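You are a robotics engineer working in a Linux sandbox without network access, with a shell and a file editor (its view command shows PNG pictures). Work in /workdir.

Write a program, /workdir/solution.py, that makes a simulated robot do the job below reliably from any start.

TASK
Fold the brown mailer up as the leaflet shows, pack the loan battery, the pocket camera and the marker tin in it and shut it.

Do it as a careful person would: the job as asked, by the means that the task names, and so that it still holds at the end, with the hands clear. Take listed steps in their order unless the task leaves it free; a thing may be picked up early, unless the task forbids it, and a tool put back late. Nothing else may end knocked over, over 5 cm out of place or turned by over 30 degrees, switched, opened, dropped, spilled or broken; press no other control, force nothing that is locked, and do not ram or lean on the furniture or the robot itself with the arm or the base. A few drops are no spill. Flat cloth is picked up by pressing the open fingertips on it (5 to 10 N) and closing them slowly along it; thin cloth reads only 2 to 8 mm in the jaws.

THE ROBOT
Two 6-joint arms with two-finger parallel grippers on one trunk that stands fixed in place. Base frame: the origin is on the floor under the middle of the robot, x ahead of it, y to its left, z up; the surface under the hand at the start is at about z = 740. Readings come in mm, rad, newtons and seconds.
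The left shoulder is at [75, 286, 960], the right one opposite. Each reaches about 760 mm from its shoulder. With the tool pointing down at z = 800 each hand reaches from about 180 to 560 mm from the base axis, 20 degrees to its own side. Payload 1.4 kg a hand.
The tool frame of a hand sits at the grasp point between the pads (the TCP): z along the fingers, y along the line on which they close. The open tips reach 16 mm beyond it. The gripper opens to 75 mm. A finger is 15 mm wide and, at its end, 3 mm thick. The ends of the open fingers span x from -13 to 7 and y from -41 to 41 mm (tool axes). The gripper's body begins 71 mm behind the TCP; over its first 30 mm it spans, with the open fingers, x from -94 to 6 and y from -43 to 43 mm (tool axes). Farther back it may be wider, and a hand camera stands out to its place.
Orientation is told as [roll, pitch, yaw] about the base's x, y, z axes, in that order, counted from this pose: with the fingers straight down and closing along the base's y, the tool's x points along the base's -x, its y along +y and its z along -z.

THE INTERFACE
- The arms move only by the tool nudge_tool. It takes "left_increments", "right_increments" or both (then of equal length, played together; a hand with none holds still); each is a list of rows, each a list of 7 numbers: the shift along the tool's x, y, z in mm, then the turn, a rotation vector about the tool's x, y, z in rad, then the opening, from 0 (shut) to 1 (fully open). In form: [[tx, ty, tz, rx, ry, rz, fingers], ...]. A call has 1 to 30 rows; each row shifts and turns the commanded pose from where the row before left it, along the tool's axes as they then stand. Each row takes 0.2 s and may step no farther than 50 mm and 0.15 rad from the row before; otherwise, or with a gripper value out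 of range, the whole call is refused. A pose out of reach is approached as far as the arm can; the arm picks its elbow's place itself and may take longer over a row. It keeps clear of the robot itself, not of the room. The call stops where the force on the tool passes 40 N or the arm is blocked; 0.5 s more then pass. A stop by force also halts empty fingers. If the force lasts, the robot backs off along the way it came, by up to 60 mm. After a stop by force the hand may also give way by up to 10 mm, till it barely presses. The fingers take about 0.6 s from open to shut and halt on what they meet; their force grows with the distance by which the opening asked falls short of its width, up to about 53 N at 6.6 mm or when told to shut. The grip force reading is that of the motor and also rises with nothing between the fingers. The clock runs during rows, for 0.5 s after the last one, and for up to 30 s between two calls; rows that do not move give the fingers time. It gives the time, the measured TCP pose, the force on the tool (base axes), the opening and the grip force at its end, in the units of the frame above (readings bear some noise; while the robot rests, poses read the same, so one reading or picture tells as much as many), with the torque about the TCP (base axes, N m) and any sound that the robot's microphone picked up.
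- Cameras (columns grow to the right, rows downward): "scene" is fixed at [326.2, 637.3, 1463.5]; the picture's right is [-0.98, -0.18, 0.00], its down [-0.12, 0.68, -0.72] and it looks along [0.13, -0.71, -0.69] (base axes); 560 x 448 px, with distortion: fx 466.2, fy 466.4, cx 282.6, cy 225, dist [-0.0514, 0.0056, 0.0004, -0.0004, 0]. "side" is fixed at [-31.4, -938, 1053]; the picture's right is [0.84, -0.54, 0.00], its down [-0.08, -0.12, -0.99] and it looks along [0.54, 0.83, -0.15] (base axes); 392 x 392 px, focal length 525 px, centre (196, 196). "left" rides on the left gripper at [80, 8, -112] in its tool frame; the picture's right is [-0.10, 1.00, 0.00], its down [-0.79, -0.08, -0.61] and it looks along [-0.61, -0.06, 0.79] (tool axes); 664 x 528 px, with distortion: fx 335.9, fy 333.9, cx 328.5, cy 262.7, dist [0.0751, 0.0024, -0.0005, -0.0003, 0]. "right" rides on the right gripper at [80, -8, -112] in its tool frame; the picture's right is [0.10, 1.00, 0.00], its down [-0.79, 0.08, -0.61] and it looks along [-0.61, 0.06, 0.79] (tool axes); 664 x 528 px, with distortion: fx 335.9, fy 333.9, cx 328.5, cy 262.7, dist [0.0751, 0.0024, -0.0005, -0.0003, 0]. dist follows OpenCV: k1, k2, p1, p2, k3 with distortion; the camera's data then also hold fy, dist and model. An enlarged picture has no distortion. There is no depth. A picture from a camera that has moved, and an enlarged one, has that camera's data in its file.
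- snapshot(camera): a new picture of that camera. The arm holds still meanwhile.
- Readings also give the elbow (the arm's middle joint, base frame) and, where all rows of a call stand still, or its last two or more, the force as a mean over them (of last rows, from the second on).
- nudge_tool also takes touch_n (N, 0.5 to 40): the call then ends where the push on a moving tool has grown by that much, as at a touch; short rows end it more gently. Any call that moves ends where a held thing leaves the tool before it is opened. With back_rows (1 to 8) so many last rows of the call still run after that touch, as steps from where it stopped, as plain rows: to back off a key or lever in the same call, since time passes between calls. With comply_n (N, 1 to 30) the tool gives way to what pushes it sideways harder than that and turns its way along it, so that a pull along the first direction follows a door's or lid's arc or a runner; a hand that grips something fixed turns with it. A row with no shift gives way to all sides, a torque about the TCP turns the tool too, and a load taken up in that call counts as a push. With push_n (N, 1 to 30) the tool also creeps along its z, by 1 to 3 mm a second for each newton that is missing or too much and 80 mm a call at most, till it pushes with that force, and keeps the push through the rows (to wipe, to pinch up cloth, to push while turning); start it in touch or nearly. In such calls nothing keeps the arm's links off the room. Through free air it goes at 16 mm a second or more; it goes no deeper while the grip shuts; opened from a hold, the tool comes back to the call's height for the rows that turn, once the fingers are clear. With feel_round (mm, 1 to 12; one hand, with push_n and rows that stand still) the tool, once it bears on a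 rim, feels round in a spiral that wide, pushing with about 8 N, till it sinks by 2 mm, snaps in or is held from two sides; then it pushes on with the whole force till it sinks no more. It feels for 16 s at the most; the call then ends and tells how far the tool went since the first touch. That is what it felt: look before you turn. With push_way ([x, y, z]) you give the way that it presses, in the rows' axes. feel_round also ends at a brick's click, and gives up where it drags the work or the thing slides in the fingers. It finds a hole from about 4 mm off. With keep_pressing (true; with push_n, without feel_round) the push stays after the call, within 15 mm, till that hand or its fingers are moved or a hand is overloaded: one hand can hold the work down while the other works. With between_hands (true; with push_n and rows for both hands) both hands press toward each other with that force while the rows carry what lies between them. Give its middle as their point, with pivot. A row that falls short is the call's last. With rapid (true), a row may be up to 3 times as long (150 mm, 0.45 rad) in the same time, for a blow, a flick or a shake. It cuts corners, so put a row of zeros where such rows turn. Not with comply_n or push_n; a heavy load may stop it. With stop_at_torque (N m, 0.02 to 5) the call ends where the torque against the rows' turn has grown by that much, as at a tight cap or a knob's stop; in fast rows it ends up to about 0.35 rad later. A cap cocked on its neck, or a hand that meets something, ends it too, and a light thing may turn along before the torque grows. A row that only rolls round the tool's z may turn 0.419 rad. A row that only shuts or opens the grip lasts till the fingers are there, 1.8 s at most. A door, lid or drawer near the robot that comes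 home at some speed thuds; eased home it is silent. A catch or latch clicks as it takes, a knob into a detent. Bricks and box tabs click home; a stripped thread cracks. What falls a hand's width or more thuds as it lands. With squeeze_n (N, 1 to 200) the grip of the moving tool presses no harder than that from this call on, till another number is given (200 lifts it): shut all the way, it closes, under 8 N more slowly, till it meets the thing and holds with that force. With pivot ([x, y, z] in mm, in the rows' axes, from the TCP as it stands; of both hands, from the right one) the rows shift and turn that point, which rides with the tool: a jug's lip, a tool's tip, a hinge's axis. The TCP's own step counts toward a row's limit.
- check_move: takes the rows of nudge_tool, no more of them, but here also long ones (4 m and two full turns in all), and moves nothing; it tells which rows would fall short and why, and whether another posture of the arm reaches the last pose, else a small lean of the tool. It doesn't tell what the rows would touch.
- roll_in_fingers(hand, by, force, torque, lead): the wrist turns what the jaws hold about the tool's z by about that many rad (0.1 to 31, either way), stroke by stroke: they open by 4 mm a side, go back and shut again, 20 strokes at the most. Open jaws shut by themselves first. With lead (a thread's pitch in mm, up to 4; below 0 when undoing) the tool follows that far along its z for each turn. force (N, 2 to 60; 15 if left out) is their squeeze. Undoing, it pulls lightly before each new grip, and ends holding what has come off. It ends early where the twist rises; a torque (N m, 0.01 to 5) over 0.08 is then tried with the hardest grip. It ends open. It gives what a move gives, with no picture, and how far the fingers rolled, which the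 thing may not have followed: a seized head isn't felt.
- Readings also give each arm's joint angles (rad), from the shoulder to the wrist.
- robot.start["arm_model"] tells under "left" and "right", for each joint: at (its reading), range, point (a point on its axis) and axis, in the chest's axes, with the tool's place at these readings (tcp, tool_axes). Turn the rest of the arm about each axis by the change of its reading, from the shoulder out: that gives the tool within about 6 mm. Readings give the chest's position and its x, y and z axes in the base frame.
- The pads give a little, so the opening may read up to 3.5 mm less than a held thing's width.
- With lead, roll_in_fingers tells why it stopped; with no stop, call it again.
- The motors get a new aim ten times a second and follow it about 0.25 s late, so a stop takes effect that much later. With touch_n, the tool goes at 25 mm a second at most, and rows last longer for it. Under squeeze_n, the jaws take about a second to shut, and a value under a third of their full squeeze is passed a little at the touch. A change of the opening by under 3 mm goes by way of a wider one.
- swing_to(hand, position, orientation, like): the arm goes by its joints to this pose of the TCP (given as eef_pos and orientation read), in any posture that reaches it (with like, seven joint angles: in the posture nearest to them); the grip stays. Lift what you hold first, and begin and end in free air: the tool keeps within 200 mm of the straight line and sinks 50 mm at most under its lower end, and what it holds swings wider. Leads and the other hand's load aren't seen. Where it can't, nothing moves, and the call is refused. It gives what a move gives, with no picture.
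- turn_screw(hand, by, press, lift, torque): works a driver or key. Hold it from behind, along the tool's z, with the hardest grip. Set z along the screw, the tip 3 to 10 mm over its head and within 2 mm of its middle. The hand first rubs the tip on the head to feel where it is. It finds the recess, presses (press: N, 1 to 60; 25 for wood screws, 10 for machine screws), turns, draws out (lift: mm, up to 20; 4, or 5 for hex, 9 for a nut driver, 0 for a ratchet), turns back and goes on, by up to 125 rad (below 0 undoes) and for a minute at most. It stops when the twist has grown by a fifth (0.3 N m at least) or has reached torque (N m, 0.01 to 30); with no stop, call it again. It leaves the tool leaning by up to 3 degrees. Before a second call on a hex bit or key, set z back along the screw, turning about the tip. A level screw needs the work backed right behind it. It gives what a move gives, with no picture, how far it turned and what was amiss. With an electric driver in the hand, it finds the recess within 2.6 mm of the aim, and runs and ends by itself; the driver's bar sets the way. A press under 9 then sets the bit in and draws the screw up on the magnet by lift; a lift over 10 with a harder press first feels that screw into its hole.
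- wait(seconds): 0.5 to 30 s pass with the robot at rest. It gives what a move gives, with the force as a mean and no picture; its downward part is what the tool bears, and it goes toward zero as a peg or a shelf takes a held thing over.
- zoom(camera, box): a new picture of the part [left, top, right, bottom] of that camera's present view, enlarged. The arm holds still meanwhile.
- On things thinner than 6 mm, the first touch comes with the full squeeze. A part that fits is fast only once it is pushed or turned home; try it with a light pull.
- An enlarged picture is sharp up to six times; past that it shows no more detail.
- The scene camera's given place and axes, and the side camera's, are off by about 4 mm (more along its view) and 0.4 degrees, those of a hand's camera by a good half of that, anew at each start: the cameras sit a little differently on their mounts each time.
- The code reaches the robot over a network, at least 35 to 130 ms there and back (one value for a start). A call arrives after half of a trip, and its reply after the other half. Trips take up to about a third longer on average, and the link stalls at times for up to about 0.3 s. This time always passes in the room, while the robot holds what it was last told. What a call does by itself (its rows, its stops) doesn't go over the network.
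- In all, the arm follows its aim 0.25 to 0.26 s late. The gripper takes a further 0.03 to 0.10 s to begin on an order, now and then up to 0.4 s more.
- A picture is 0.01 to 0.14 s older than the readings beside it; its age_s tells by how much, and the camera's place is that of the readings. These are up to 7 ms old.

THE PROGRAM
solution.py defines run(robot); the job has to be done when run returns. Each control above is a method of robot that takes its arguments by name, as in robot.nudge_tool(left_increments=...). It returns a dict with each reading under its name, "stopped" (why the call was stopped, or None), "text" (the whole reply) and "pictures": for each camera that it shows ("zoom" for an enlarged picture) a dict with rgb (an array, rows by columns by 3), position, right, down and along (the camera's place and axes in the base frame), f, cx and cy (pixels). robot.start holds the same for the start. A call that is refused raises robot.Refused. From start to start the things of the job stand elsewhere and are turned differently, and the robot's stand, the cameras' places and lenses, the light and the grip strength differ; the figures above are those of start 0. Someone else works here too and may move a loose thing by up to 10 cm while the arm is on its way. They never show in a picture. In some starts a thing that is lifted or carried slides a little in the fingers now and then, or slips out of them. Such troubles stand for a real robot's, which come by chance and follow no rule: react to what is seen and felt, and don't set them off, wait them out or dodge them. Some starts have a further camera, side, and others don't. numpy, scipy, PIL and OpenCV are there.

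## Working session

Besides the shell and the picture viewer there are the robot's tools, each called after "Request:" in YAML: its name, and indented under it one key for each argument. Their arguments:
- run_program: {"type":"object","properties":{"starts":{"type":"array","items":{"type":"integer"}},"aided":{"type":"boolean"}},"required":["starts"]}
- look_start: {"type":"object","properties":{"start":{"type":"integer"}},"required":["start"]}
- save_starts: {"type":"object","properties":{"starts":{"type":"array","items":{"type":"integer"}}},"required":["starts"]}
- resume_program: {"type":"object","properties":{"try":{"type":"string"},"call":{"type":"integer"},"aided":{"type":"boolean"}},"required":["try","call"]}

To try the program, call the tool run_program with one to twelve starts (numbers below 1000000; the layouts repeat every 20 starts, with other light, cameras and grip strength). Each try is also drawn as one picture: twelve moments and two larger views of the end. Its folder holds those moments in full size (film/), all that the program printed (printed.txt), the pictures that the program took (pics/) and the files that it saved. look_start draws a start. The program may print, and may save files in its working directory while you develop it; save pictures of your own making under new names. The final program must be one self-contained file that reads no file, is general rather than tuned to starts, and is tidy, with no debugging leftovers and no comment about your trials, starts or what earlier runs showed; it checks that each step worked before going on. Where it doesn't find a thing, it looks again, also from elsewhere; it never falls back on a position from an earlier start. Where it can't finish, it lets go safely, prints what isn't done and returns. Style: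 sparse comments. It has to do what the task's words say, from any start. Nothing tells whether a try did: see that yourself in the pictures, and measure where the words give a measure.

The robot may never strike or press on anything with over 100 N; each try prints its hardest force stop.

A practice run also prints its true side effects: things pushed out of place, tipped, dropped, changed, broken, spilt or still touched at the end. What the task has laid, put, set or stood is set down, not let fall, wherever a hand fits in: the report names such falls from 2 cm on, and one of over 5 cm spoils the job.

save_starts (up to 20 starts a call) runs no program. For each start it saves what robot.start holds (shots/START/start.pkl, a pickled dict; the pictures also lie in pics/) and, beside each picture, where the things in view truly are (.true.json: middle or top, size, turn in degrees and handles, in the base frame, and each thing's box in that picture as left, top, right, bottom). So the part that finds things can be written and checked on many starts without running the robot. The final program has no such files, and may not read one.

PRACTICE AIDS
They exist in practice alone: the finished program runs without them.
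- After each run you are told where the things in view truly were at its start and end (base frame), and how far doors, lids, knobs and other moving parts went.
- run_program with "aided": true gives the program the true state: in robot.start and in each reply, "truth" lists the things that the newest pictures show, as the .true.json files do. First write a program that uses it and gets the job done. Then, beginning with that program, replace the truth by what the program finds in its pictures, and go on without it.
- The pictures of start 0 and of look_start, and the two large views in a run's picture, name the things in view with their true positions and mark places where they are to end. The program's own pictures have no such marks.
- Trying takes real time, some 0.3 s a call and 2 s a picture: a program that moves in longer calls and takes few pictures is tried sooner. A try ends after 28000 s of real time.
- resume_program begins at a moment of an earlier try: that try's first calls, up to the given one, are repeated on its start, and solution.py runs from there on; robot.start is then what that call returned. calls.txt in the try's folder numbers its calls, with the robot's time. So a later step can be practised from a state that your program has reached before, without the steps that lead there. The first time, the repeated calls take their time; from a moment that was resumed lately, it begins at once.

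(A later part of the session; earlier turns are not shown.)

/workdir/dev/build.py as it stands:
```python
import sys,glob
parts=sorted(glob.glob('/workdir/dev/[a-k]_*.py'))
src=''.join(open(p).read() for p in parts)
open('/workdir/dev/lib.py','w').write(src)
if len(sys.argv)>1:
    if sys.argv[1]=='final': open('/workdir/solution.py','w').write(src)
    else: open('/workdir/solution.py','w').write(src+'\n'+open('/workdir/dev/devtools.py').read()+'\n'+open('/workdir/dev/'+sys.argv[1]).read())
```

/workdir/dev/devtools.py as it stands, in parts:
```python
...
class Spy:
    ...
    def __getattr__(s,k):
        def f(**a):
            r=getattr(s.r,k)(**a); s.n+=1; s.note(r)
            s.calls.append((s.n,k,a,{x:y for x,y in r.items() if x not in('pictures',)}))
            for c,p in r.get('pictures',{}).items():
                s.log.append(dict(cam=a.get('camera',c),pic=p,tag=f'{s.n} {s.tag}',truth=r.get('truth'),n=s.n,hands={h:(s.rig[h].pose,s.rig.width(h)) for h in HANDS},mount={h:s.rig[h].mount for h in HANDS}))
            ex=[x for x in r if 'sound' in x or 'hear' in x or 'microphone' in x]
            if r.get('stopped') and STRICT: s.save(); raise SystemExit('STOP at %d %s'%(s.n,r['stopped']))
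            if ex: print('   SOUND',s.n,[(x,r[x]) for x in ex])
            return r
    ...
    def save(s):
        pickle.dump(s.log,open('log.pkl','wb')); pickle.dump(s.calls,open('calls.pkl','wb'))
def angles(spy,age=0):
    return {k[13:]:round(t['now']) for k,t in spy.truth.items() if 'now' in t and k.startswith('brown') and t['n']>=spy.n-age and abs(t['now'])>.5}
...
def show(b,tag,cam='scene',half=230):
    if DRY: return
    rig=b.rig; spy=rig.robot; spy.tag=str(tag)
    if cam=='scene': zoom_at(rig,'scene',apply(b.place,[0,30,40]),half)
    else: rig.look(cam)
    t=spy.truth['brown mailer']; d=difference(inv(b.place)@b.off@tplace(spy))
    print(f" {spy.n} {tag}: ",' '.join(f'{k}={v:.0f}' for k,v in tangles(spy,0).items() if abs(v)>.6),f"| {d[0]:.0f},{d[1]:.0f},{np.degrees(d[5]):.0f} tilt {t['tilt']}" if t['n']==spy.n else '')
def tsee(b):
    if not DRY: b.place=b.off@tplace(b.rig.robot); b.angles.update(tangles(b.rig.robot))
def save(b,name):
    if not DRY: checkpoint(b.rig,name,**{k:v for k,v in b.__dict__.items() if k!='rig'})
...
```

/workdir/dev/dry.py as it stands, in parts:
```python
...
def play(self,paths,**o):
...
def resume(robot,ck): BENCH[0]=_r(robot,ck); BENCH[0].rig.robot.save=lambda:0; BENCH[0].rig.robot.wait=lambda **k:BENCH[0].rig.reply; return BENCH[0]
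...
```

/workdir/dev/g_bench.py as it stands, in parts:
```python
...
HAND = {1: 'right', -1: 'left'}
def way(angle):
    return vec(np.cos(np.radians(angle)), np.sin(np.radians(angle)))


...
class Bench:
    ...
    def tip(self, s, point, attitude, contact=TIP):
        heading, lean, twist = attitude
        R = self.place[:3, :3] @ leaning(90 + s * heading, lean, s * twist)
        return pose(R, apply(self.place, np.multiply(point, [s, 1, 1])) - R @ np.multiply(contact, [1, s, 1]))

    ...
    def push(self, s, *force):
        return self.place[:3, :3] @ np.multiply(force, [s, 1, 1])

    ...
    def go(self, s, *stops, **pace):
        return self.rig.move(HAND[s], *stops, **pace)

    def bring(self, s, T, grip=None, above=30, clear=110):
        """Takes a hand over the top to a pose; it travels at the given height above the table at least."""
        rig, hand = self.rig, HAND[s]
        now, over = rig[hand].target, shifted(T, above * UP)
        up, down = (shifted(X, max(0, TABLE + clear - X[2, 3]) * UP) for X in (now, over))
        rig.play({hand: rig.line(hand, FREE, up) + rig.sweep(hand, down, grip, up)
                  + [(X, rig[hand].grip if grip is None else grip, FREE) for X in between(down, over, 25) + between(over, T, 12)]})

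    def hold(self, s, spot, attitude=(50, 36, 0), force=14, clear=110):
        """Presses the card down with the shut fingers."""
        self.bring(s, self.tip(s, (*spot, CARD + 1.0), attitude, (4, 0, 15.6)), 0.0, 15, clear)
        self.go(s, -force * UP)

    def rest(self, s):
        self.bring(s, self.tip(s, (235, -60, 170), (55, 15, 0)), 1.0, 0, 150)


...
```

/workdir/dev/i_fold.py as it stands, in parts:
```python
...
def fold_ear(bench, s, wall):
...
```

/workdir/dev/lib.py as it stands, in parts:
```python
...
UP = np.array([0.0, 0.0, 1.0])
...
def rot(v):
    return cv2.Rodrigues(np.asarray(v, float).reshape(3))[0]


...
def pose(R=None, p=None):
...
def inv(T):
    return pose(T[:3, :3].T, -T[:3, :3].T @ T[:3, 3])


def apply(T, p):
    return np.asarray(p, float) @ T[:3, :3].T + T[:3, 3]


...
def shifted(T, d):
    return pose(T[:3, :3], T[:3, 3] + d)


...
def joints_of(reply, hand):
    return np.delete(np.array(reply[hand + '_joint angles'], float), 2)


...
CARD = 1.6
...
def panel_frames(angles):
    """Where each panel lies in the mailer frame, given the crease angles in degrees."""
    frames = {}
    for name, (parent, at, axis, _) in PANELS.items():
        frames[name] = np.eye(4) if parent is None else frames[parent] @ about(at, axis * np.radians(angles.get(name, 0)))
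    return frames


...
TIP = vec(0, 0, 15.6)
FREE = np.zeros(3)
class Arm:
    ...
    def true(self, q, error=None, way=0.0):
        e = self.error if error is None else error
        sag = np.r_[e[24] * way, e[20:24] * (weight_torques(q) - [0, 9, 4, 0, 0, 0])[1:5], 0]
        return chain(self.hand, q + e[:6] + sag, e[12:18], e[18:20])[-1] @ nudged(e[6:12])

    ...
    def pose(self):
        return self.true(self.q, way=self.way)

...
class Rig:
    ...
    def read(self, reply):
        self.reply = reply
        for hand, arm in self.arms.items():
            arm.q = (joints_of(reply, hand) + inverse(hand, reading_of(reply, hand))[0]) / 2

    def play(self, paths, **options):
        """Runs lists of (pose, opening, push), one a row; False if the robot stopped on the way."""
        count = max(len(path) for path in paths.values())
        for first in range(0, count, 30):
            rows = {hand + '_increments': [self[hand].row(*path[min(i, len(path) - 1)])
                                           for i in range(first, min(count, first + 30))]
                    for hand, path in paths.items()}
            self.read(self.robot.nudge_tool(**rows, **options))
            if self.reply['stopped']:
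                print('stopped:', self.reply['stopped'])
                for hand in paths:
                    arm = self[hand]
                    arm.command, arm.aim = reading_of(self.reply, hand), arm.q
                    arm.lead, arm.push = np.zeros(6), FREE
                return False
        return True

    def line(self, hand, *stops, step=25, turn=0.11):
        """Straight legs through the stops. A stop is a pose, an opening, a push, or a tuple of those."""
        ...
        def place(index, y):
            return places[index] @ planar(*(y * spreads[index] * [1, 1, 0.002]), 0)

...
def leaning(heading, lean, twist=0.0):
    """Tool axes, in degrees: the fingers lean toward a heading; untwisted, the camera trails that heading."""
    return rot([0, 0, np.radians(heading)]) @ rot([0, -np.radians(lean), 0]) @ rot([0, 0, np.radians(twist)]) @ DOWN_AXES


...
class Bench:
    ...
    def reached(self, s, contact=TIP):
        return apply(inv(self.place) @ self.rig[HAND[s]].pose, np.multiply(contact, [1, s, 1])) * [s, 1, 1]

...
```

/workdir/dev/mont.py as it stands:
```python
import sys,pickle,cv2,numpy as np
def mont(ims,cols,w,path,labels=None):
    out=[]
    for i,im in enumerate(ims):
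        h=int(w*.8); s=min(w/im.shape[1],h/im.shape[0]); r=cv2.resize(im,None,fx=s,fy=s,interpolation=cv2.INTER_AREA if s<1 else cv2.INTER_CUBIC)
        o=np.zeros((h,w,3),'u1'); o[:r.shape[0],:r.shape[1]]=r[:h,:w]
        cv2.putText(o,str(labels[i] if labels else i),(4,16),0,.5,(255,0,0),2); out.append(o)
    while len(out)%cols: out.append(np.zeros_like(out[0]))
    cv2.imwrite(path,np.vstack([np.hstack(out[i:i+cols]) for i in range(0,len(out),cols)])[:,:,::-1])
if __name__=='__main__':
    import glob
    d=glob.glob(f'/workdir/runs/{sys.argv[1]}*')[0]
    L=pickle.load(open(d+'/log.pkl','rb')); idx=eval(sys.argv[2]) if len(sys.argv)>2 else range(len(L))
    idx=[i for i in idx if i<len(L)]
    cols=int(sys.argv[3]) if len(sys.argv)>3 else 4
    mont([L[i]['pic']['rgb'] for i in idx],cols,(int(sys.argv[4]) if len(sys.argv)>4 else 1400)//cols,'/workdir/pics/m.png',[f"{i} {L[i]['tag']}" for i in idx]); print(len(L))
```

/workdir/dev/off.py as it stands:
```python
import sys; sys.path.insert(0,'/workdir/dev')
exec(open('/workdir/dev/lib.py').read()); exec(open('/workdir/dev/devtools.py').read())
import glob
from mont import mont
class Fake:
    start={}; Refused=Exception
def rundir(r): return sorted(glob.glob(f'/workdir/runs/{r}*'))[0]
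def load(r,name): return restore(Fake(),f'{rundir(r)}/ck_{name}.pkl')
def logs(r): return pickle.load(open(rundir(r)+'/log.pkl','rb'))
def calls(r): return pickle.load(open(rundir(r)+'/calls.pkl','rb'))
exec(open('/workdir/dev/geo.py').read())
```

View /workdir/pics/m.png

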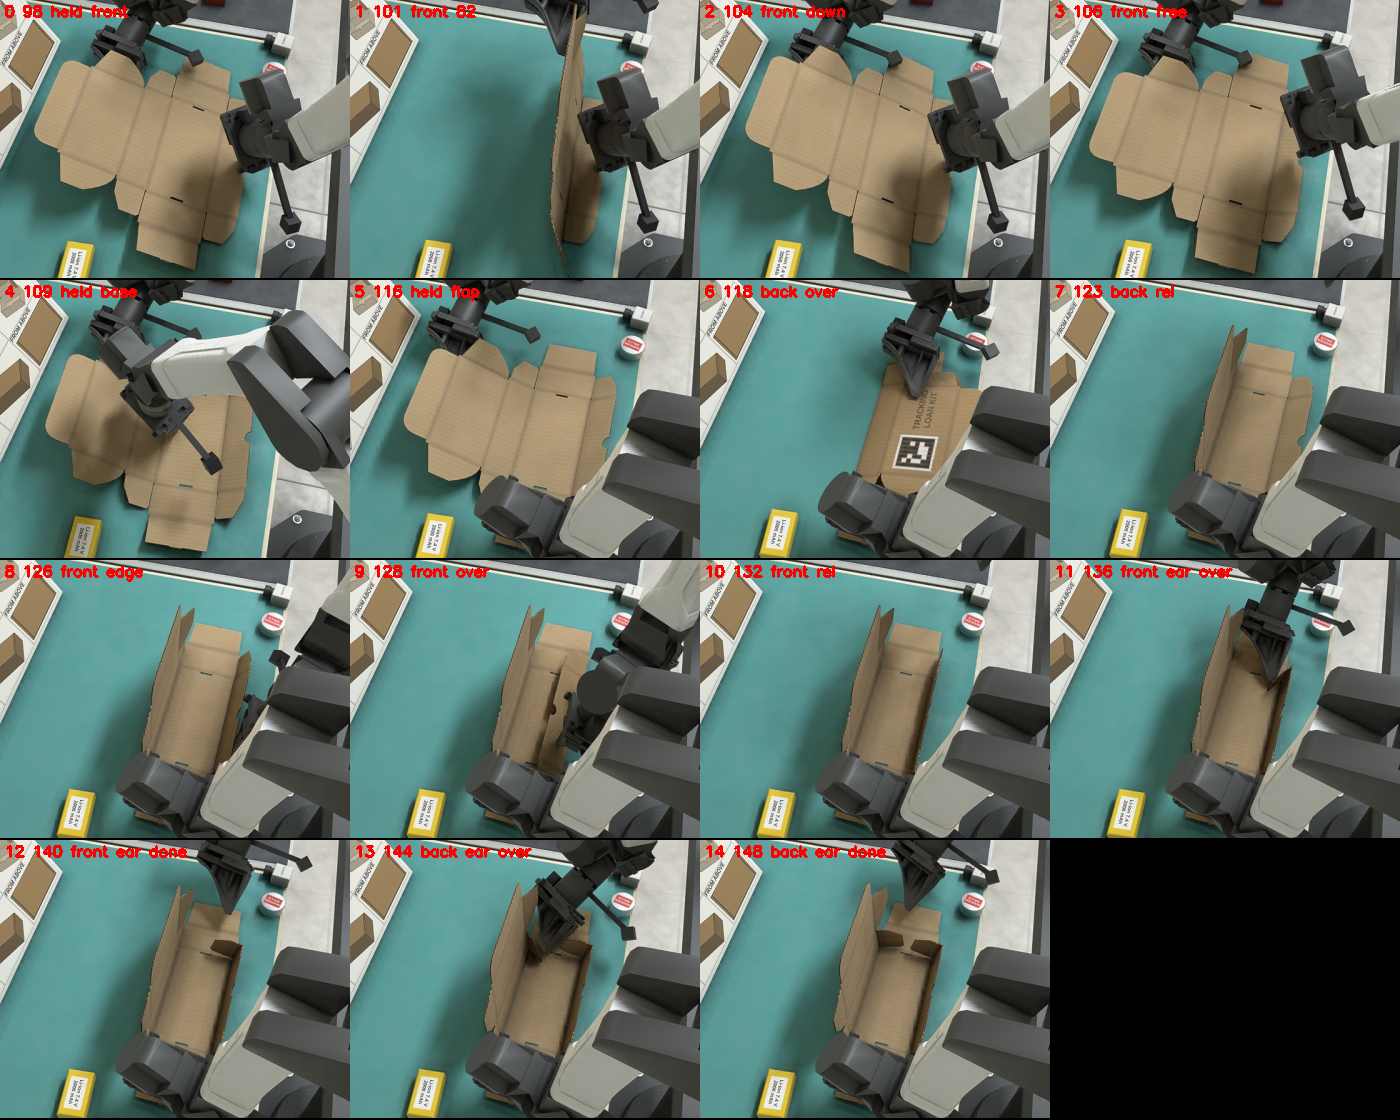

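```bash
cd /workdir/dev; python3 - <<'EOF'
s=open('g_bench.py').read()
s=s.replace("""        heading, lean, twist = attitude
        R = self.place[:3, :3] @ leaning(90 + s * heading, lean, s * twist)""","""        heading, lean, twist, outward = (*attitude, 0)[:4]
        R = self.place[:3, :3] @ rot([0, s * np.radians(outward), 0]) @ leaning(90 + s * heading, lean, s * twist)""")
open('g_bench.py','w').write(s)
EOF
cat >> i_fold.py <<'EOF'


def on_side(outer, rolled, radius, off=0.0):
    """A point at some distance along the inner wall and off its outer face, and that face's normal."""
    F = panel_frames({'outer+': outer, 'top+': min(rolled, 90), 'inner+': max(rolled - 90, 0)})['inner+']
    return apply(F, [152.6 + radius, -2, CARD / 2 - off]), -F[:3, 2]


def astride(outward):
    return 0, 30, 0, outward


def raise_side(bench, s):
    """Pinches the inner wall and pulls the outer wall up by it."""
    rig, hand = bench.rig, HAND[s]

    def at(outer, rolled):
        return bench.tip(s, on_side(outer, rolled, 32)[0], astride(90 - outer - rolled))
    bench.bring(s, at(0, 45) @ pose(p=[0, 0, -35]), 0.7, 10)
    bench.go(s, at(0, 45), step=12)
    rig.play({hand: [(at(0, 45), 0.0, FREE)] * 5}, squeeze_n=40)
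    show(bench, 'pinched %.1f' % rig.width(hand))
    bench.go(s, *[at(a, 45 - a / 4) for a in range(10, 91, 10)], step=8)
    show(bench, 'raised')
    bench.go(s, at(70, 25), at(55, 22), step=10)
    bench.go(s, 0.5, at(55, 22) @ pose(p=[0, 0, -45]))


def roll_side(bench, s, keys):
    """The leading finger rolls the inner wall over, the other comes down outside, and the jaws shut on both."""
    rig, hand = bench.rig, HAND[s]

    def at(outer, rolled, outward, spare=None, force=1.2):
        point, normal = on_side(outer, rolled, 37, 3.5)
        width = 0 if spare is None else max(0, (96.5 + spare - point[0] - 1.5) / way(outward)[0])
        return (bench.tip(s, point, astride(outward), (0, width / 2 + 1.2, 15.6)), width / 75, bench.push(s, *(-force * normal)))
    first = at(*keys[0], force=0)
    bench.bring(s, shifted(first[0], bench.push(s, 25, 0, -3)), 0.0, 25, 60)
    bench.go(s, first, *[at(*k) for k in keys[1:]], step=7)
    show(bench, 'over')
    bench.go(s, *[at(90, *k) for k in ((85, 20, 20), (100, 15, 16), (112, 12, 10))], step=6)
    show(bench, 'astride')
    bench.go(s, *[at(90, *k) for k in ((125, 9, 5), (138, 6, 2), (150, 4, 1))], step=6)
    show(bench, 'down')
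    shut = bench.tip(s, (93.5, -2, 17), astride(0))
    rig.play({hand: rig.line(hand, (shut, 0.1, FREE), step=3) + [(shut, 0.0, FREE)] * 6}, squeeze_n=20)
    show(bench, 'shut %.1f' % rig.width(hand))
EOF
cat > x8.py <<'EOF'
def run(robot):
    b=resume(robot,'031:ears'); rig=b.rig; spy=rig.robot
    try:
        b.hold(1,(135,0),(55,42,-45),clear=45)
        b.go(-1,FREE,shifted(rig['left'].target,b.push(-1,40,0,50)))
        fold_ear(b,-1,'front'); fold_ear(b,-1,'back'); b.rest(-1)
        b.go(1,FREE,shifted(rig['right'].target,b.push(1,10,0,70))); b.hold(1,(15,-3),(65,32,10),clear=80); show(b,'held'); tsee(b); save(b,'ears')
        raise_side(b,-1); show(b,'released'); b.angles.update({'outer-':45,'top-':22}); tsee(b); save(b,'raised')
        roll_side(b,-1,((35,15,55),(50,25,48),(65,32,42),(80,40,35),(90,50,30),(90,70,25)))
        b.go(-1,.25,shifted(rig['left'].target,60*UP)); b.rest(-1); show(b,'done'); save(b,'left')
    finally: spy.save()
EOF
python3 build.py x8.py; python3 dry.py x8.py 6
```

```text
5 swing<fold_ear 23 l:wing-=5(body@22)
10 swing<fold_ear 21 l:front ear-=2(finger@20) l:back ear-=5(finger@20) l:inner-=5(body@20)
11 swing<fold_ear 9 l:front ear-=3(finger@0)
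15 bring<hold 16 r:wing+=0(finger@4) r:lid=5(finger@6) r:tuck=-0(finger@8)
20 raise_side 18 arms=-1(body2/j5@16)
21 raise_side 7 arms=-0(body2/j5@0)
25 roll_side 9 l:inner-=-1(finger@6) arms=4(finger/body@8)
26 roll_side 3 arms=5(finger/finger@0)
27 roll_side 10 arms=3(j5/j5@4)
28  4 arms=3(j5/j5@0)
30 calls 77.2 s
```

```bash
cd /workdir/dev; python3 - <<'EOF'
s=open('i_fold.py').read()
s=s.replace("at(a, 45 - a / 4) for a in range(10, 91, 10)","at(a, 45 - a * 0.4) for a in range(10, 91, 10)").replace("at(70, 25), at(55, 22)","at(70, 15), at(55, 20)").replace("at(55, 22) @","at(55, 20) @")
open('i_fold.py','w').write(s)
s=open('x8.py').read()
s=s.replace("b.go(1,FREE,shifted(rig['right'].target,b.push(1,10,0,70))); b.hold(1,(15,-3),(65,32,10),clear=80)","b.go(1,FREE,b.tip(1,(150,-15,70),(55,42,-45)),b.tip(1,(130,-15,75),(72,35,5))); b.hold(1,(42,-3),(72,35,5),clear=70)")
open('x8.py','w').write(s)
EOF
python3 build.py x8.py; python3 dry.py x8.py 8 "[17,20,24,25,27]"
```

```text
5 swing<fold_ear 23 l:front ear-=6(finger@22) l:wing-=5(body@22)
10 swing<fold_ear 21 l:back ear-=5(finger@20) l:front ear-=2(finger@20) l:inner-=5(body@20)
11 swing<fold_ear 9 l:front ear-=3(finger@0) l:back ear-=7(finger@0) l:inner-=7(body@0)
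15 bring<hold 9 r:tuck=0(j5@8)
16 hold 4 r:tuck=0(j5@0)
25 roll_side 9 l:inner-=-1(finger@6)
30 calls 77.80000000000001 s
```

View /workdir/pics/m.png

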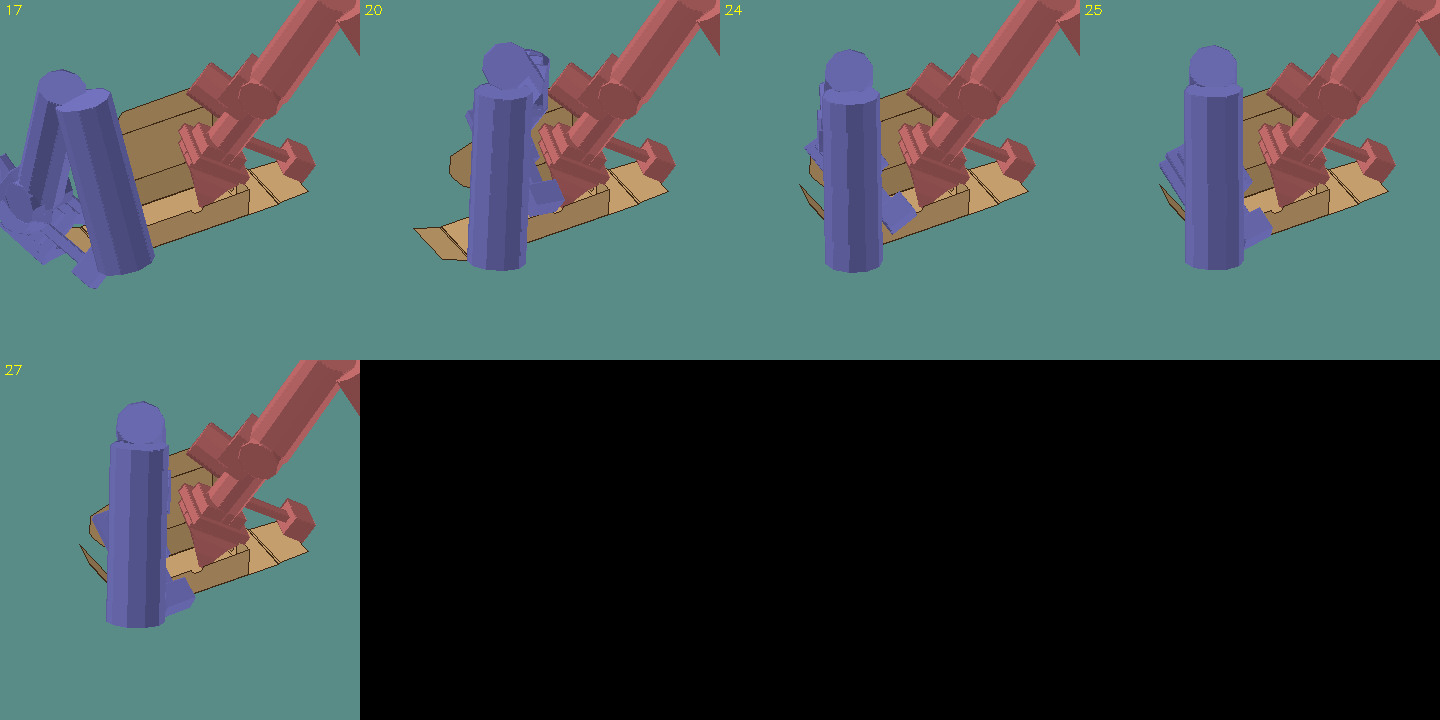

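```bash
cd /workdir/dev; sed -i 's/(72,35,5)/(60,35,5)/g' x8.py; python3 build.py x8.py; python3 dry.py x8.py 8 | tail -4
```

```text
15 bring<hold 9 r:tuck=6(body@4) r:lid=7(body@6)
16 hold 4 r:lid=8(body@0)
25 roll_side 9 l:inner-=-1(finger@6)
30 calls 77.4 s
```

Request:
resume_program:
  try: "031_start7"
  call: 148
  aided: true

```text
start 7: the program ran to its end; ended at 413 s after 45 calls; force stops 0; side effects: kit box is still touched; picture: runs/032_start7/film.png
truly, at the start (base frame, mm): brown mailer middle [395.0, -2.0, 741.0], turned -111.0 degrees; loan battery middle [515.0, 233.0, 753.0], turned 94.0 degrees; brown mailer inside top [398.0, -3.0, 742.0], turned -111.0 degrees; pocket camera middle [550.0, -244.0, 754.0], turned 24.0 degrees; marker tin middle [474.0, -214.0, 752.0], turned -76.0 degrees; marker block middle [359.0, -495.0, 752.0], turned 82.0 degrees; brown mailer front wall middle [323.0, 26.0, 741.0], turned to 0.0 degrees (shut 90.0, open 0.0); brown mailer left front ear middle [366.0, 133.0, 741.0], turned to -0.0 degrees (shut 90.0, open 0.0); marker block middle [359.0, -595.0, 752.0], turned 6.0 degrees; brown mailer right front ear middle [283.0, -82.0, 741.0], turned to -0.0 degrees (shut 90.0, open 0.0); marker block middle [414.0, -395.0, 752.0], turned 96.0 degrees; brown mailer left outer wall middle [439.0, 112.0, 741.0], turned to -0.0 degrees (shut 90.0, open 0.0); brown mailer left wall top middle [449.0, 138.0, 741.0], turned to -0.0 degrees (shut 90.0, open 0.0); brown mailer left inner wall middle [459.0, 164.0, 741.0], turned to 0.0 degrees (shut 90.0, open 0.0); marker block middle [359.0, -695.0, 752.0], turned -6.0 degrees; brown mailer right outer wall middle [350.0, -115.0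, 741.0], turned to -0.0 degrees (shut 90.0, open 0.0)
truly, at the end (base frame, mm): brown mailer middle [378.0, 23.0, 741.0], turned -91.0 degrees; loan battery middle [515.0, 233.0, 753.0], turned 94.0 degrees; brown mailer inside top [382.0, 23.0, 742.0], turned -91.0 degrees; pocket camera middle [270.0, -287.0, 754.0], turned 81.0 degrees; marker tin middle [271.0, -206.0, 752.0], turned -16.0 degrees; brown mailer right front ear middle [343.0, -71.0, 769.0], turned to 87.2 degrees (shut 90.0, open 0.0); brown mailer right back ear middle [410.0, -75.0, 768.0], turned to 79.6 degrees (shut 90.0, open 0.0); brown mailer front wall middle [323.0, 24.0, 766.0], turned to 80.9 degrees (shut 90.0, open 0.0); brown mailer right outer wall middle [376.0, -99.0, 741.0], turned to 0.1 degrees (shut 90.0, open 0.0); brown mailer back wall middle [433.0, 22.0, 767.0], turned to 80.9 degrees (shut 90.0, open 0.0); brown mailer right wall top middle [375.0, -127.0, 741.0], turned to 1.1 degrees (shut 90.0, open 0.0); brown mailer right lid wing middle [434.0, -84.0, 844.0], turned to 19.1 degrees (shut 90.0, open 0.0); brown mailer lid middle [442.0, 22.0, 842.0], turned to 3.8 degrees (shut 90.0, open 0.0); brown mailer right inner wall middle [375.0, -155.0, 742.0], turned to 0.3 degrees (shut 90.0, open 0.0); brown mailer left front ear middle [347.0, 119.0, 769.0], turned to 84.4 degrees (shut 90.0, open 0.0); brown mailer left back ear middle [413.0, 118.0, 769.0], turned to 84.1 degrees (shut 90.0, open 0.0)
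truly, parts that move: brown mailer front wall turns from 90 (shut) to 0 (open) degrees: 0 at the start, 0 to 143.3 on the way, 80.9 at the end; brown mailer left front ear turns from 90 (shut) to 0 (open) degrees: -0 at the start, -6.4 to 142.7 on the way, 84.4 at the end; brown mailer right front ear turns from 90 (shut) to 0 (open) degrees: -0 at the start, -6.4 to 147.3 on the way, 87.2 at the end; brown mailer left outer wall turns from 90 (shut) to 0 (open) degrees: -0 at the start, -0.1 to 90.6 on the way, 48.9 at the end; brown mailer left wall top turns from 90 (shut) to 0 (open) degrees: -0 at the start, -0 to 64.9 on the way, 37.6 at the end; brown mailer left inner wall turns from 90 (shut) to 0 (open) degrees: 0 at the start, -1 to 97.5 on the way, 54 at the end; brown mailer right outer wall turns from 90 (shut) to 0 (open) degrees: -0 at the start, -2.2 to 0.4 on the way, 0.1 at the end; brown mailer right lid wing turns from 90 (shut) to 0 (open) degrees: 2.6 at the start, 2.6 to 38.7 on the way, 19.1 at the end
 155 front ear over:  front=78 front ear+=87 back ear+=80 top+=1 front ear-=142 back ear-=-1 top-=20 inner-=1 | -0,1,0 tilt 0
 159 front ear done:  front ear+=87 back ear+=80 top+=1 wing+=19 front ear-=84 back ear-=-1 top-=20 inner-=1 | -1,1,0 tilt 0
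 163 back ear over:  back=81 front ear+=87 back ear+=80 top+=1 front ear-=84 back ear-=142 top-=20 | -1,1,1 tilt 0
 167 back ear done:  front ear+=87 back ear+=80 top+=1 front ear-=84 back ear-=84 top-=20 inner-=1 | -1,1,1 tilt 0
 172 held:  front=78 back=80 lid=4 front ear+=87 back ear+=80 top+=1 wing+=19 front ear-=84 back ear-=84 | -1,1,1 tilt 0
CK ears 172 t 376.2
 176 pinched 1.3:  front=78 back=80 front ear+=87 back ear+=80 top+=1 front ear-=84 back ear-=84 outer-=1 top-=35 inner-=9 | 0,-0,0 tilt 0
 178 raised:  front=78 back=80 front ear+=87 back ear+=80 front ear-=88 back ear-=88 outer-=83 top-=17 inner-=-1 | -1,-0,-1 tilt 0
 181 released:  front=78 back=80 front ear+=87 back ear+=80 top+=1 wing+=19 front ear-=84 top-=20 inner-=1 | -1,-0,0 tilt 0
CK raised 181 t 392.4
 184 over:  front=78 back=80 front ear+=87 back ear+=80 front ear-=93 back ear-=91 outer-=91 top-=54 inner-=16 | 0,0,0 tilt 0
 186 astride:  front=79 back=81 front ear+=87 back ear+=80 front ear-=87 back ear-=88 outer-=81 top-=46 inner-=67 | 0,0,-1 tilt 0
 188 down:  front=79 back=81 front ear+=87 back ear+=80 front ear-=88 back ear-=88 outer-=84 top-=26 inner-=98 | 0,0,-1 tilt 0
 190 shut 0.0:  front=81 back=81 front ear+=87 back ear+=80 front ear-=89 back ear-=89 outer-=89 top-=65 inner-=97 | 0,0,0 tilt 0
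 193 done:  front=81 back=81 lid=4 front ear+=87 back ear+=80 top+=1 wing+=19 front ear-=84 back ear-=84 | -3,-0,0 tilt 0
CK left 193 t 412.8
```

```bash
cd /workdir/dev; python3 mont.py 032 "range(1,13)" 4 1400
```

```text
13
```

View /workdir/pics/m.png

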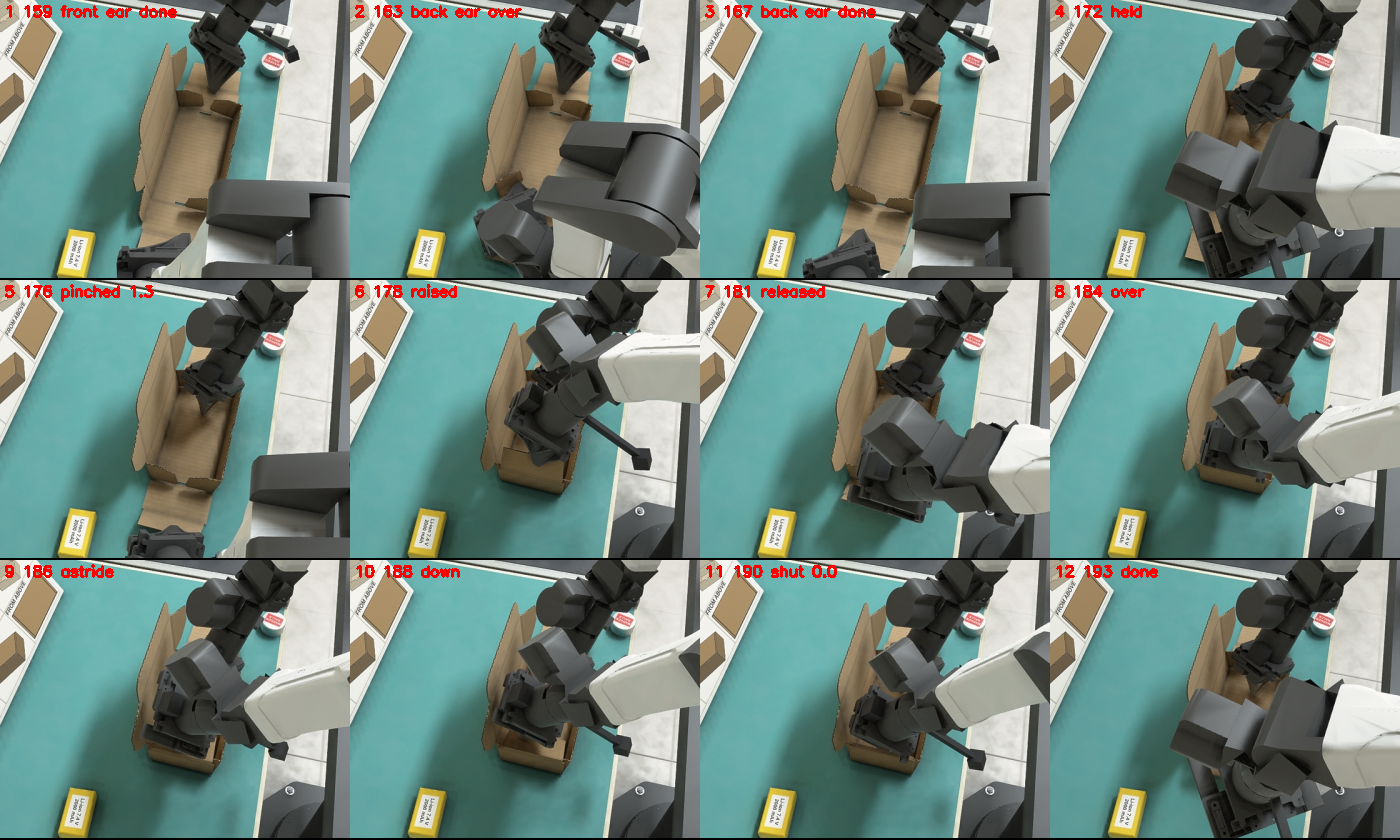

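```bash
cd /workdir/dev; python3 - <<'EOF'
from off import *
rig,m=load('032','raised'); B=m['place']
for n,k,a,r in calls('032'):
    if n>=182 and k=='nudge_tool':
        q=joints_of(r,'left'); T=rig['left'].true(q)
        print(n,[round(x[6]*75,1) for x in a['left_increments']],r['left_grip_width'],r['left_finger_force'],apply(inv(B)@T,TIP),r['left_contact_force'],r['text'][:150].replace('\n','|'))
L=logs('032'); 
mont([cv2.resize(L[i]['pic']['rgb'],None,fx=1,fy=1)[100:-40,60:-100] for i in (9,10,11)],3,500,'/workdir/pics/m.png'); print(L[9]['pic']['rgb'].shape)
EOF
```

```text
182 [37.5, 37.5, 0.0, 0.0, 0.0, 0.0, 0.0, 0.0, 0.0, 0.0, 0.0] 0.0 41.7 [-193.3   -3.5   56.2] [0.1, 0.0, 0.7] time: 395.2|left_eef_pos: [366.8, 223.6, 805.2]|left_orientation: [-1.04, -0.328, 0.391]|left_contact_force: [0.1, 0.0, 0.7]|left_moment: [-0.01, 0.05
183 [0.0, 0.0, 0.0, 0.0, 0.0, 0.0, 0.0, 0.0, 0.0, 0.0, 0.0, 0.0, 0.0, 0.0, 0.0, 0.0, 0.0, 0.0, 0.0, 0.0, 0.0, 0.0, 0.0, 0.0, 0.0, 0.0] 0.0 42.0 [-60.4  -4.   69.8] [-1.0, 1.5, 1.3] time: 401.0|left_eef_pos: [365.7, 87.1, 823.4]|left_orientation: [-0.489, -0.48, 0.167]|left_contact_force: [-1.0, 1.5, 1.3]|left_moment: [-0.01, -0.0
185 [10.8, 21.5, 32.3, 43.1, 53.9, 64.6, 61.9, 59.3, 50.9] 50.2 0.1 [-57.5  12.9  62.2] [-3.2, 0.3, 10.8] time: 403.4|left_eef_pos: [381.8, 82.8, 815.3]|left_orientation: [-0.342, -0.571, 0.078]|left_contact_force: [-3.2, 0.3, 10.8]|left_moment: [0.18, 0.1
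187 [42.0, 33.7, 26.8] 26.4 0.1 [-56.8  22.7  48.6] [0.4, -3.8, 5.4] time: 405.1|left_eef_pos: [391.0, 80.1, 801.6]|left_orientation: [-0.183, -0.614, 0.009]|left_contact_force: [0.4, -3.8, 5.4]|left_moment: [0.0, 0.0, 
189 [22.0, 17.1, 12.3, 7.5, 0.0, 0.0, 0.0, 0.0, 0.0, 0.0] 0.0 36.0 [-79.3   9.8  25.7] [0.9, -1.9, 1.9] time: 408.0|left_eef_pos: [378.7, 101.0, 779.7]|left_orientation: [-0.049, -0.559, -0.053]|left_contact_force: [0.9, -1.9, 1.9]|left_mean force: [0.36
191 [18.8, 18.8, 18.8, 18.8] 19.0 0.2 [-91.4  -5.2  77.5] [-0.7, 0.8, -0.7] time: 409.6|left_eef_pos: [365.3, 113.0, 831.8]|left_orientation: [-0.005, -0.508, -0.078]|left_contact_force: [-0.7, 0.8, -0.7]|left_moment: [-0.04, 
192 [18.8, 18.8, 18.8, 18.8, 75.0, 75.0, 75.0, 75.0, 75.0, 75.0, 75.0, 75.0, 75.0] 74.7 0.2 [-233.8  -57.6  171.5] [0.1, 0.1, 0.0] time: 412.8|left_eef_pos: [323.3, 258.3, 926.6]|left_orientation: [0.004, -0.284, -1.033]|left_contact_force: [0.1, 0.1, 0.0]|left_moment: [0.03, -0.0
(445, 560, 3)
```

View /workdir/pics/m.png

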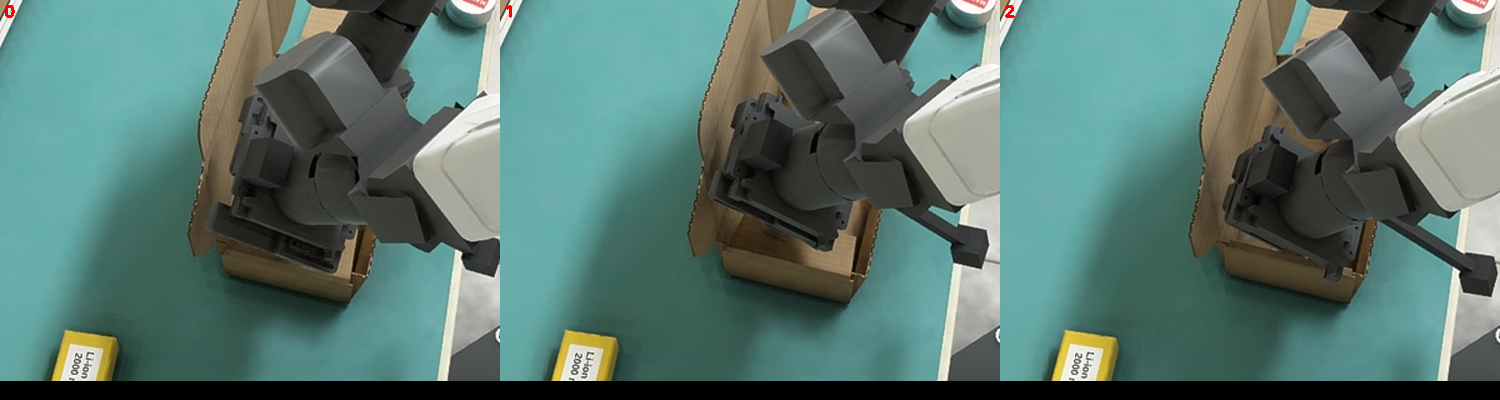

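```bash
cd /workdir/dev; python3 - <<'EOF'
s=open('i_fold.py').read()
a=s.index("    show(bench, 'over')")
s=s[:a]+"""    show(bench, 'over')
    bench.go(s, at(90, 62, 8, 18), step=7)
    bench.go(s, *[at(90, *k) for k in ((80, 8, 18), (97, 8, 16), (112, 7, 11))], step=6)
    show(bench, 'astride', hand)
    bench.go(s, *[at(90, *k) for k in ((125, 5, 5), (138, 3, 1), (150, 2, 0))], step=6)
    show(bench, 'down', hand)
    shut = bench.tip(s, (93.5, -2, 17), astride(0))
    rig.play({hand: rig.line(hand, (shut, 0.1, FREE), step=3) + [(shut, 0.0, FREE)] * 6}, squeeze_n=20)
    show(bench, 'shut %.1f' % rig.width(hand), hand)
    show(bench, 'shut')
"""
open('i_fold.py','w').write(s)
s=open('devtools.py').read()
s=s.replace("            ex=[x for x in r if","            if any(w in r.get('text','').lower() for w in('click','thud','heard','sound')): print('   TEXT',s.n,[l for l in r['text'].split('\\n') if any(w in l.lower() for w in('click','thud','heard','sound'))])\n            ex=[x for x in r if")
open('devtools.py','w').write(s)
EOF
cat > x8.py <<'EOF'
def run(robot):
    b=resume(robot,'032:raised'); rig=b.rig; spy=rig.robot
    try:
        roll_side(b,-1,((35,15,55),(50,25,48),(65,32,42),(80,40,35),(90,50,25),(90,60,10)))
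        b.go(-1,.25); show(b,'open','left'); b.go(-1,shifted(rig['left'].target,60*UP)); b.rest(-1); show(b,'done'); show(b,'done','left'); save(b,'left')
    finally: spy.save()
EOF
python3 build.py x8.py; python3 dry.py x8.py 8
```

```text
1 roll_side 26 l:inner-=3(finger@14)
2 roll_side 4 l:inner-=4(finger@3)
3 roll_side 7 l:inner-=-1(finger@6)
4 roll_side 4 l:inner-=-1(finger@0)
5 roll_side 10 l:inner-=3(body@4)
6  1 l:top-=8(finger@0) l:inner-=-1(finger@0)
7  3 l:inner-=4(finger@0)
9 calls 21.200000000000003 s
```

Request:
resume_program:
  try: "032_start7"
  call: 181
  aided: true

```text
start 7: the program ran to its end; ended at 415 s after 17 calls; force stops 0; side effects: kit box is still touched; picture: runs/033_start7/film.png
truly, at the start (base frame, mm): brown mailer middle [395.0, -2.0, 741.0], turned -111.0 degrees; loan battery middle [515.0, 233.0, 753.0], turned 94.0 degrees; brown mailer inside top [398.0, -3.0, 742.0], turned -111.0 degrees; pocket camera middle [550.0, -244.0, 754.0], turned 24.0 degrees; marker tin middle [474.0, -214.0, 752.0], turned -76.0 degrees; marker block middle [359.0, -495.0, 752.0], turned 82.0 degrees; brown mailer front wall middle [323.0, 26.0, 741.0], turned to 0.0 degrees (shut 90.0, open 0.0); brown mailer left front ear middle [366.0, 133.0, 741.0], turned to -0.0 degrees (shut 90.0, open 0.0); marker block middle [359.0, -595.0, 752.0], turned 6.0 degrees; brown mailer right front ear middle [283.0, -82.0, 741.0], turned to -0.0 degrees (shut 90.0, open 0.0); marker block middle [414.0, -395.0, 752.0], turned 96.0 degrees; brown mailer left outer wall middle [439.0, 112.0, 741.0], turned to -0.0 degrees (shut 90.0, open 0.0); brown mailer left wall top middle [449.0, 138.0, 741.0], turned to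 -0.0 degrees (shut 90.0, open 0.0); brown mailer left inner wall middle [459.0, 164.0, 741.0], turned to 0.0 degrees (shut 90.0, open 0.0); marker block middle [359.0, -695.0, 752.0], turned -6.0 degrees; brown mailer right outer wall middle [350.0, -115.0, 741.0], turned to -0.0 degrees (shut 90.0, open 0.0)
truly, at the end (base frame, mm): brown mailer middle [378.0, 20.0, 741.0], turned -91.0 degrees; loan battery middle [515.0, 233.0, 753.0], turned 94.0 degrees; brown mailer inside top [382.0, 20.0, 742.0], turned -91.0 degrees; pocket camera middle [270.0, -287.0, 754.0], turned 81.0 degrees; marker tin middle [271.0, -206.0, 752.0], turned -16.0 degrees; brown mailer right front ear middle [343.0, -73.0, 769.0], turned to 87.3 degrees (shut 90.0, open 0.0); brown mailer right back ear middle [409.0, -78.0, 768.0], turned to 79.6 degrees (shut 90.0, open 0.0); brown mailer front wall middle [323.0, 22.0, 766.0], turned to 80.3 degrees (shut 90.0, open 0.0); brown mailer right outer wall middle [375.0, -102.0, 741.0], turned to 0.1 degrees (shut 90.0, open 0.0); brown mailer back wall middle [434.0, 19.0, 767.0], turned to 80.8 degrees (shut 90.0, open 0.0); brown mailer right wall top middle [375.0, -130.0, 741.0], turned to 1.2 degrees (shut 90.0, open 0.0); brown mailer right lid wing middle [433.0, -87.0, 844.0], turned to 19.1 degrees (shut 90.0, open 0.0); brown mailer lid middle [442.0, 19.0, 842.0], turned to 4.1 degrees (shut 90.0, open 0.0); brown mailer right inner wall middle [374.0, -158.0, 742.0], turned to 0.3 degrees (shut 90.0, open 0.0); brown mailer left front ear middle [347.0, 117.0, 769.0], turned to 84.4 degrees (shut 90.0, open 0.0); brown mailer left outer wall middle [381.0, 133.0, 761.0], turned to 50.3 degrees (shut 90.0, open 0.0)
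truly, parts that move: brown mailer front wall turns from 90 (shut) to 0 (open) degrees: 0 at the start, 0 to 80.3 on the way, 80.3 at the end; brown mailer left front ear turns from 90 (shut) to 0 (open) degrees: -0 at the start, -1.1 to 142.7 on the way, 84.4 at the end; brown mailer right front ear turns from 90 (shut) to 0 (open) degrees: -0 at the start, -0 to 87.4 on the way, 87.3 at the end; brown mailer left outer wall turns from 90 (shut) to 0 (open) degrees: -0 at the start, -0.1 to 90.6 on the way, 50.3 at the end; brown mailer left wall top turns from 90 (shut) to 0 (open) degrees: -0 at the start, -0 to 66.4 on the way, 35.8 at the end; brown mailer left inner wall turns from 90 (shut) to 0 (open) degrees: 0 at the start, -1 to 114.9 on the way, 62.3 at the end; brown mailer right outer wall turns from 90 (shut) to 0 (open) degrees: -0 at the start, -0.1 to 0.1 on the way, 0.1 at the end; brown mailer right inner wall turns from 90 (shut) to 0 (open) degrees: 0.4 at the start, 0.3 to 0.4 on the way, 0.3 at the end
 184 over:  front=78 back=80 front ear+=87 back ear+=80 front ear-=93 back ear-=91 outer-=91 top-=47 inner-=12 | 0,0,0 tilt 0
 187 astride:  front=79 back=80 front ear+=87 back ear+=80 front ear-=90 back ear-=89 outer-=86 top-=64 inner-=53 | 0,0,0 tilt 0
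 189 down:  front=79 back=80 front ear+=87 back ear+=80 top+=1 front ear-=89 back ear-=89 outer-=89 top-=66 inner-=85 | 0,0,0 tilt 0
 191 shut 5.9:  front=80 back=81 front ear+=87 back ear+=80 top+=1 front ear-=90 back ear-=90 outer-=90 top-=65 inner-=115 | 0,0,0 tilt 0
 192 shut:  front=80 back=81 front ear+=87 back ear+=80 top+=1 front ear-=90 back ear-=90 outer-=90 top-=65 inner-=115 | 0,0,0 tilt 0
 194 open:  front=80 back=81 front ear+=87 back ear+=80 top+=1 front ear-=89 back ear-=89 outer-=90 top-=60 inner-=110 | 0,0,0 tilt 0
 197 done:  front=80 back=81 lid=4 front ear+=87 back ear+=80 top+=1 wing+=19 front ear-=84 back ear-=84 | 0,0,0 tilt 0
 198 done:  front=80 back=81 lid=4 front ear+=87 back ear+=80 top+=1 wing+=19 front ear-=84 back ear-=84 | 0,0,0 tilt 0
CK left 198 t 415.1
```

```bash
cd /workdir/dev; python3 mont.py 033 "range(1,9)" 4 1600
```

```text
8
```

View /workdir/pics/m.png

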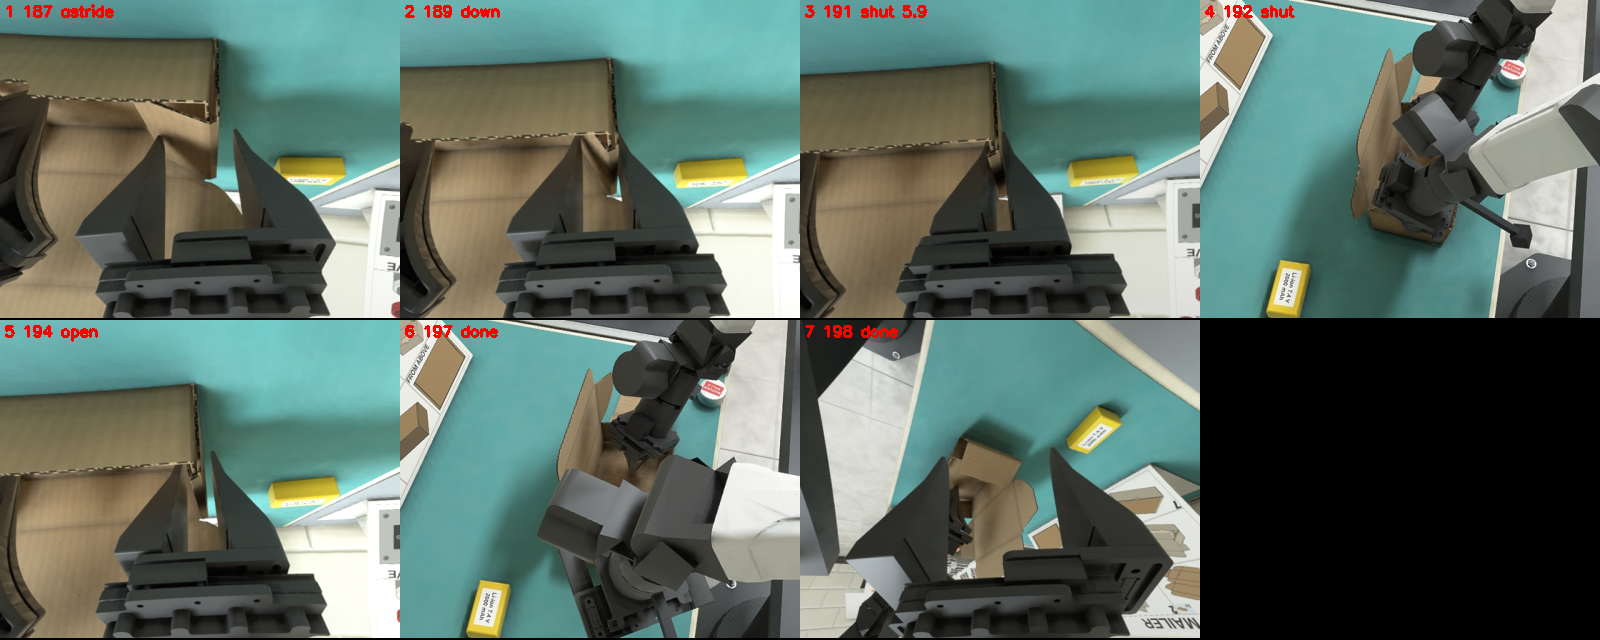

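```bash
cd /workdir/dev; python3 - <<'EOF'
s=open('i_fold.py').read()
a=s.index("    show(bench, 'astride', hand)")
s=s[:a]+"""    bench.go(s, *[at(90, *k) for k in ((125, 5, 5), (138, 3, 1), (150, 2, 0))], step=6)
    shut = bench.tip(s, (93.5, -2, 19), astride(0))
    rig.play({hand: rig.line(hand, (shut, 0.1, FREE), step=3) + [(shut, 0.0, FREE)] * 8}, squeeze_n=6)
    show(bench, 'shut %.1f' % rig.width(hand), hand)
    for f in (6, 12, 20):
        bench.go(s, (shifted(shut, -f * 0.4 * UP), -f * UP))
        show(bench, 'down %.1f %s' % (rig.width(hand), bench.reached(s)), hand)
    bench.go(s, FREE)
"""
open('i_fold.py','w').write(s)
EOF
python3 build.py x8.py
```

```text
(no output)
```

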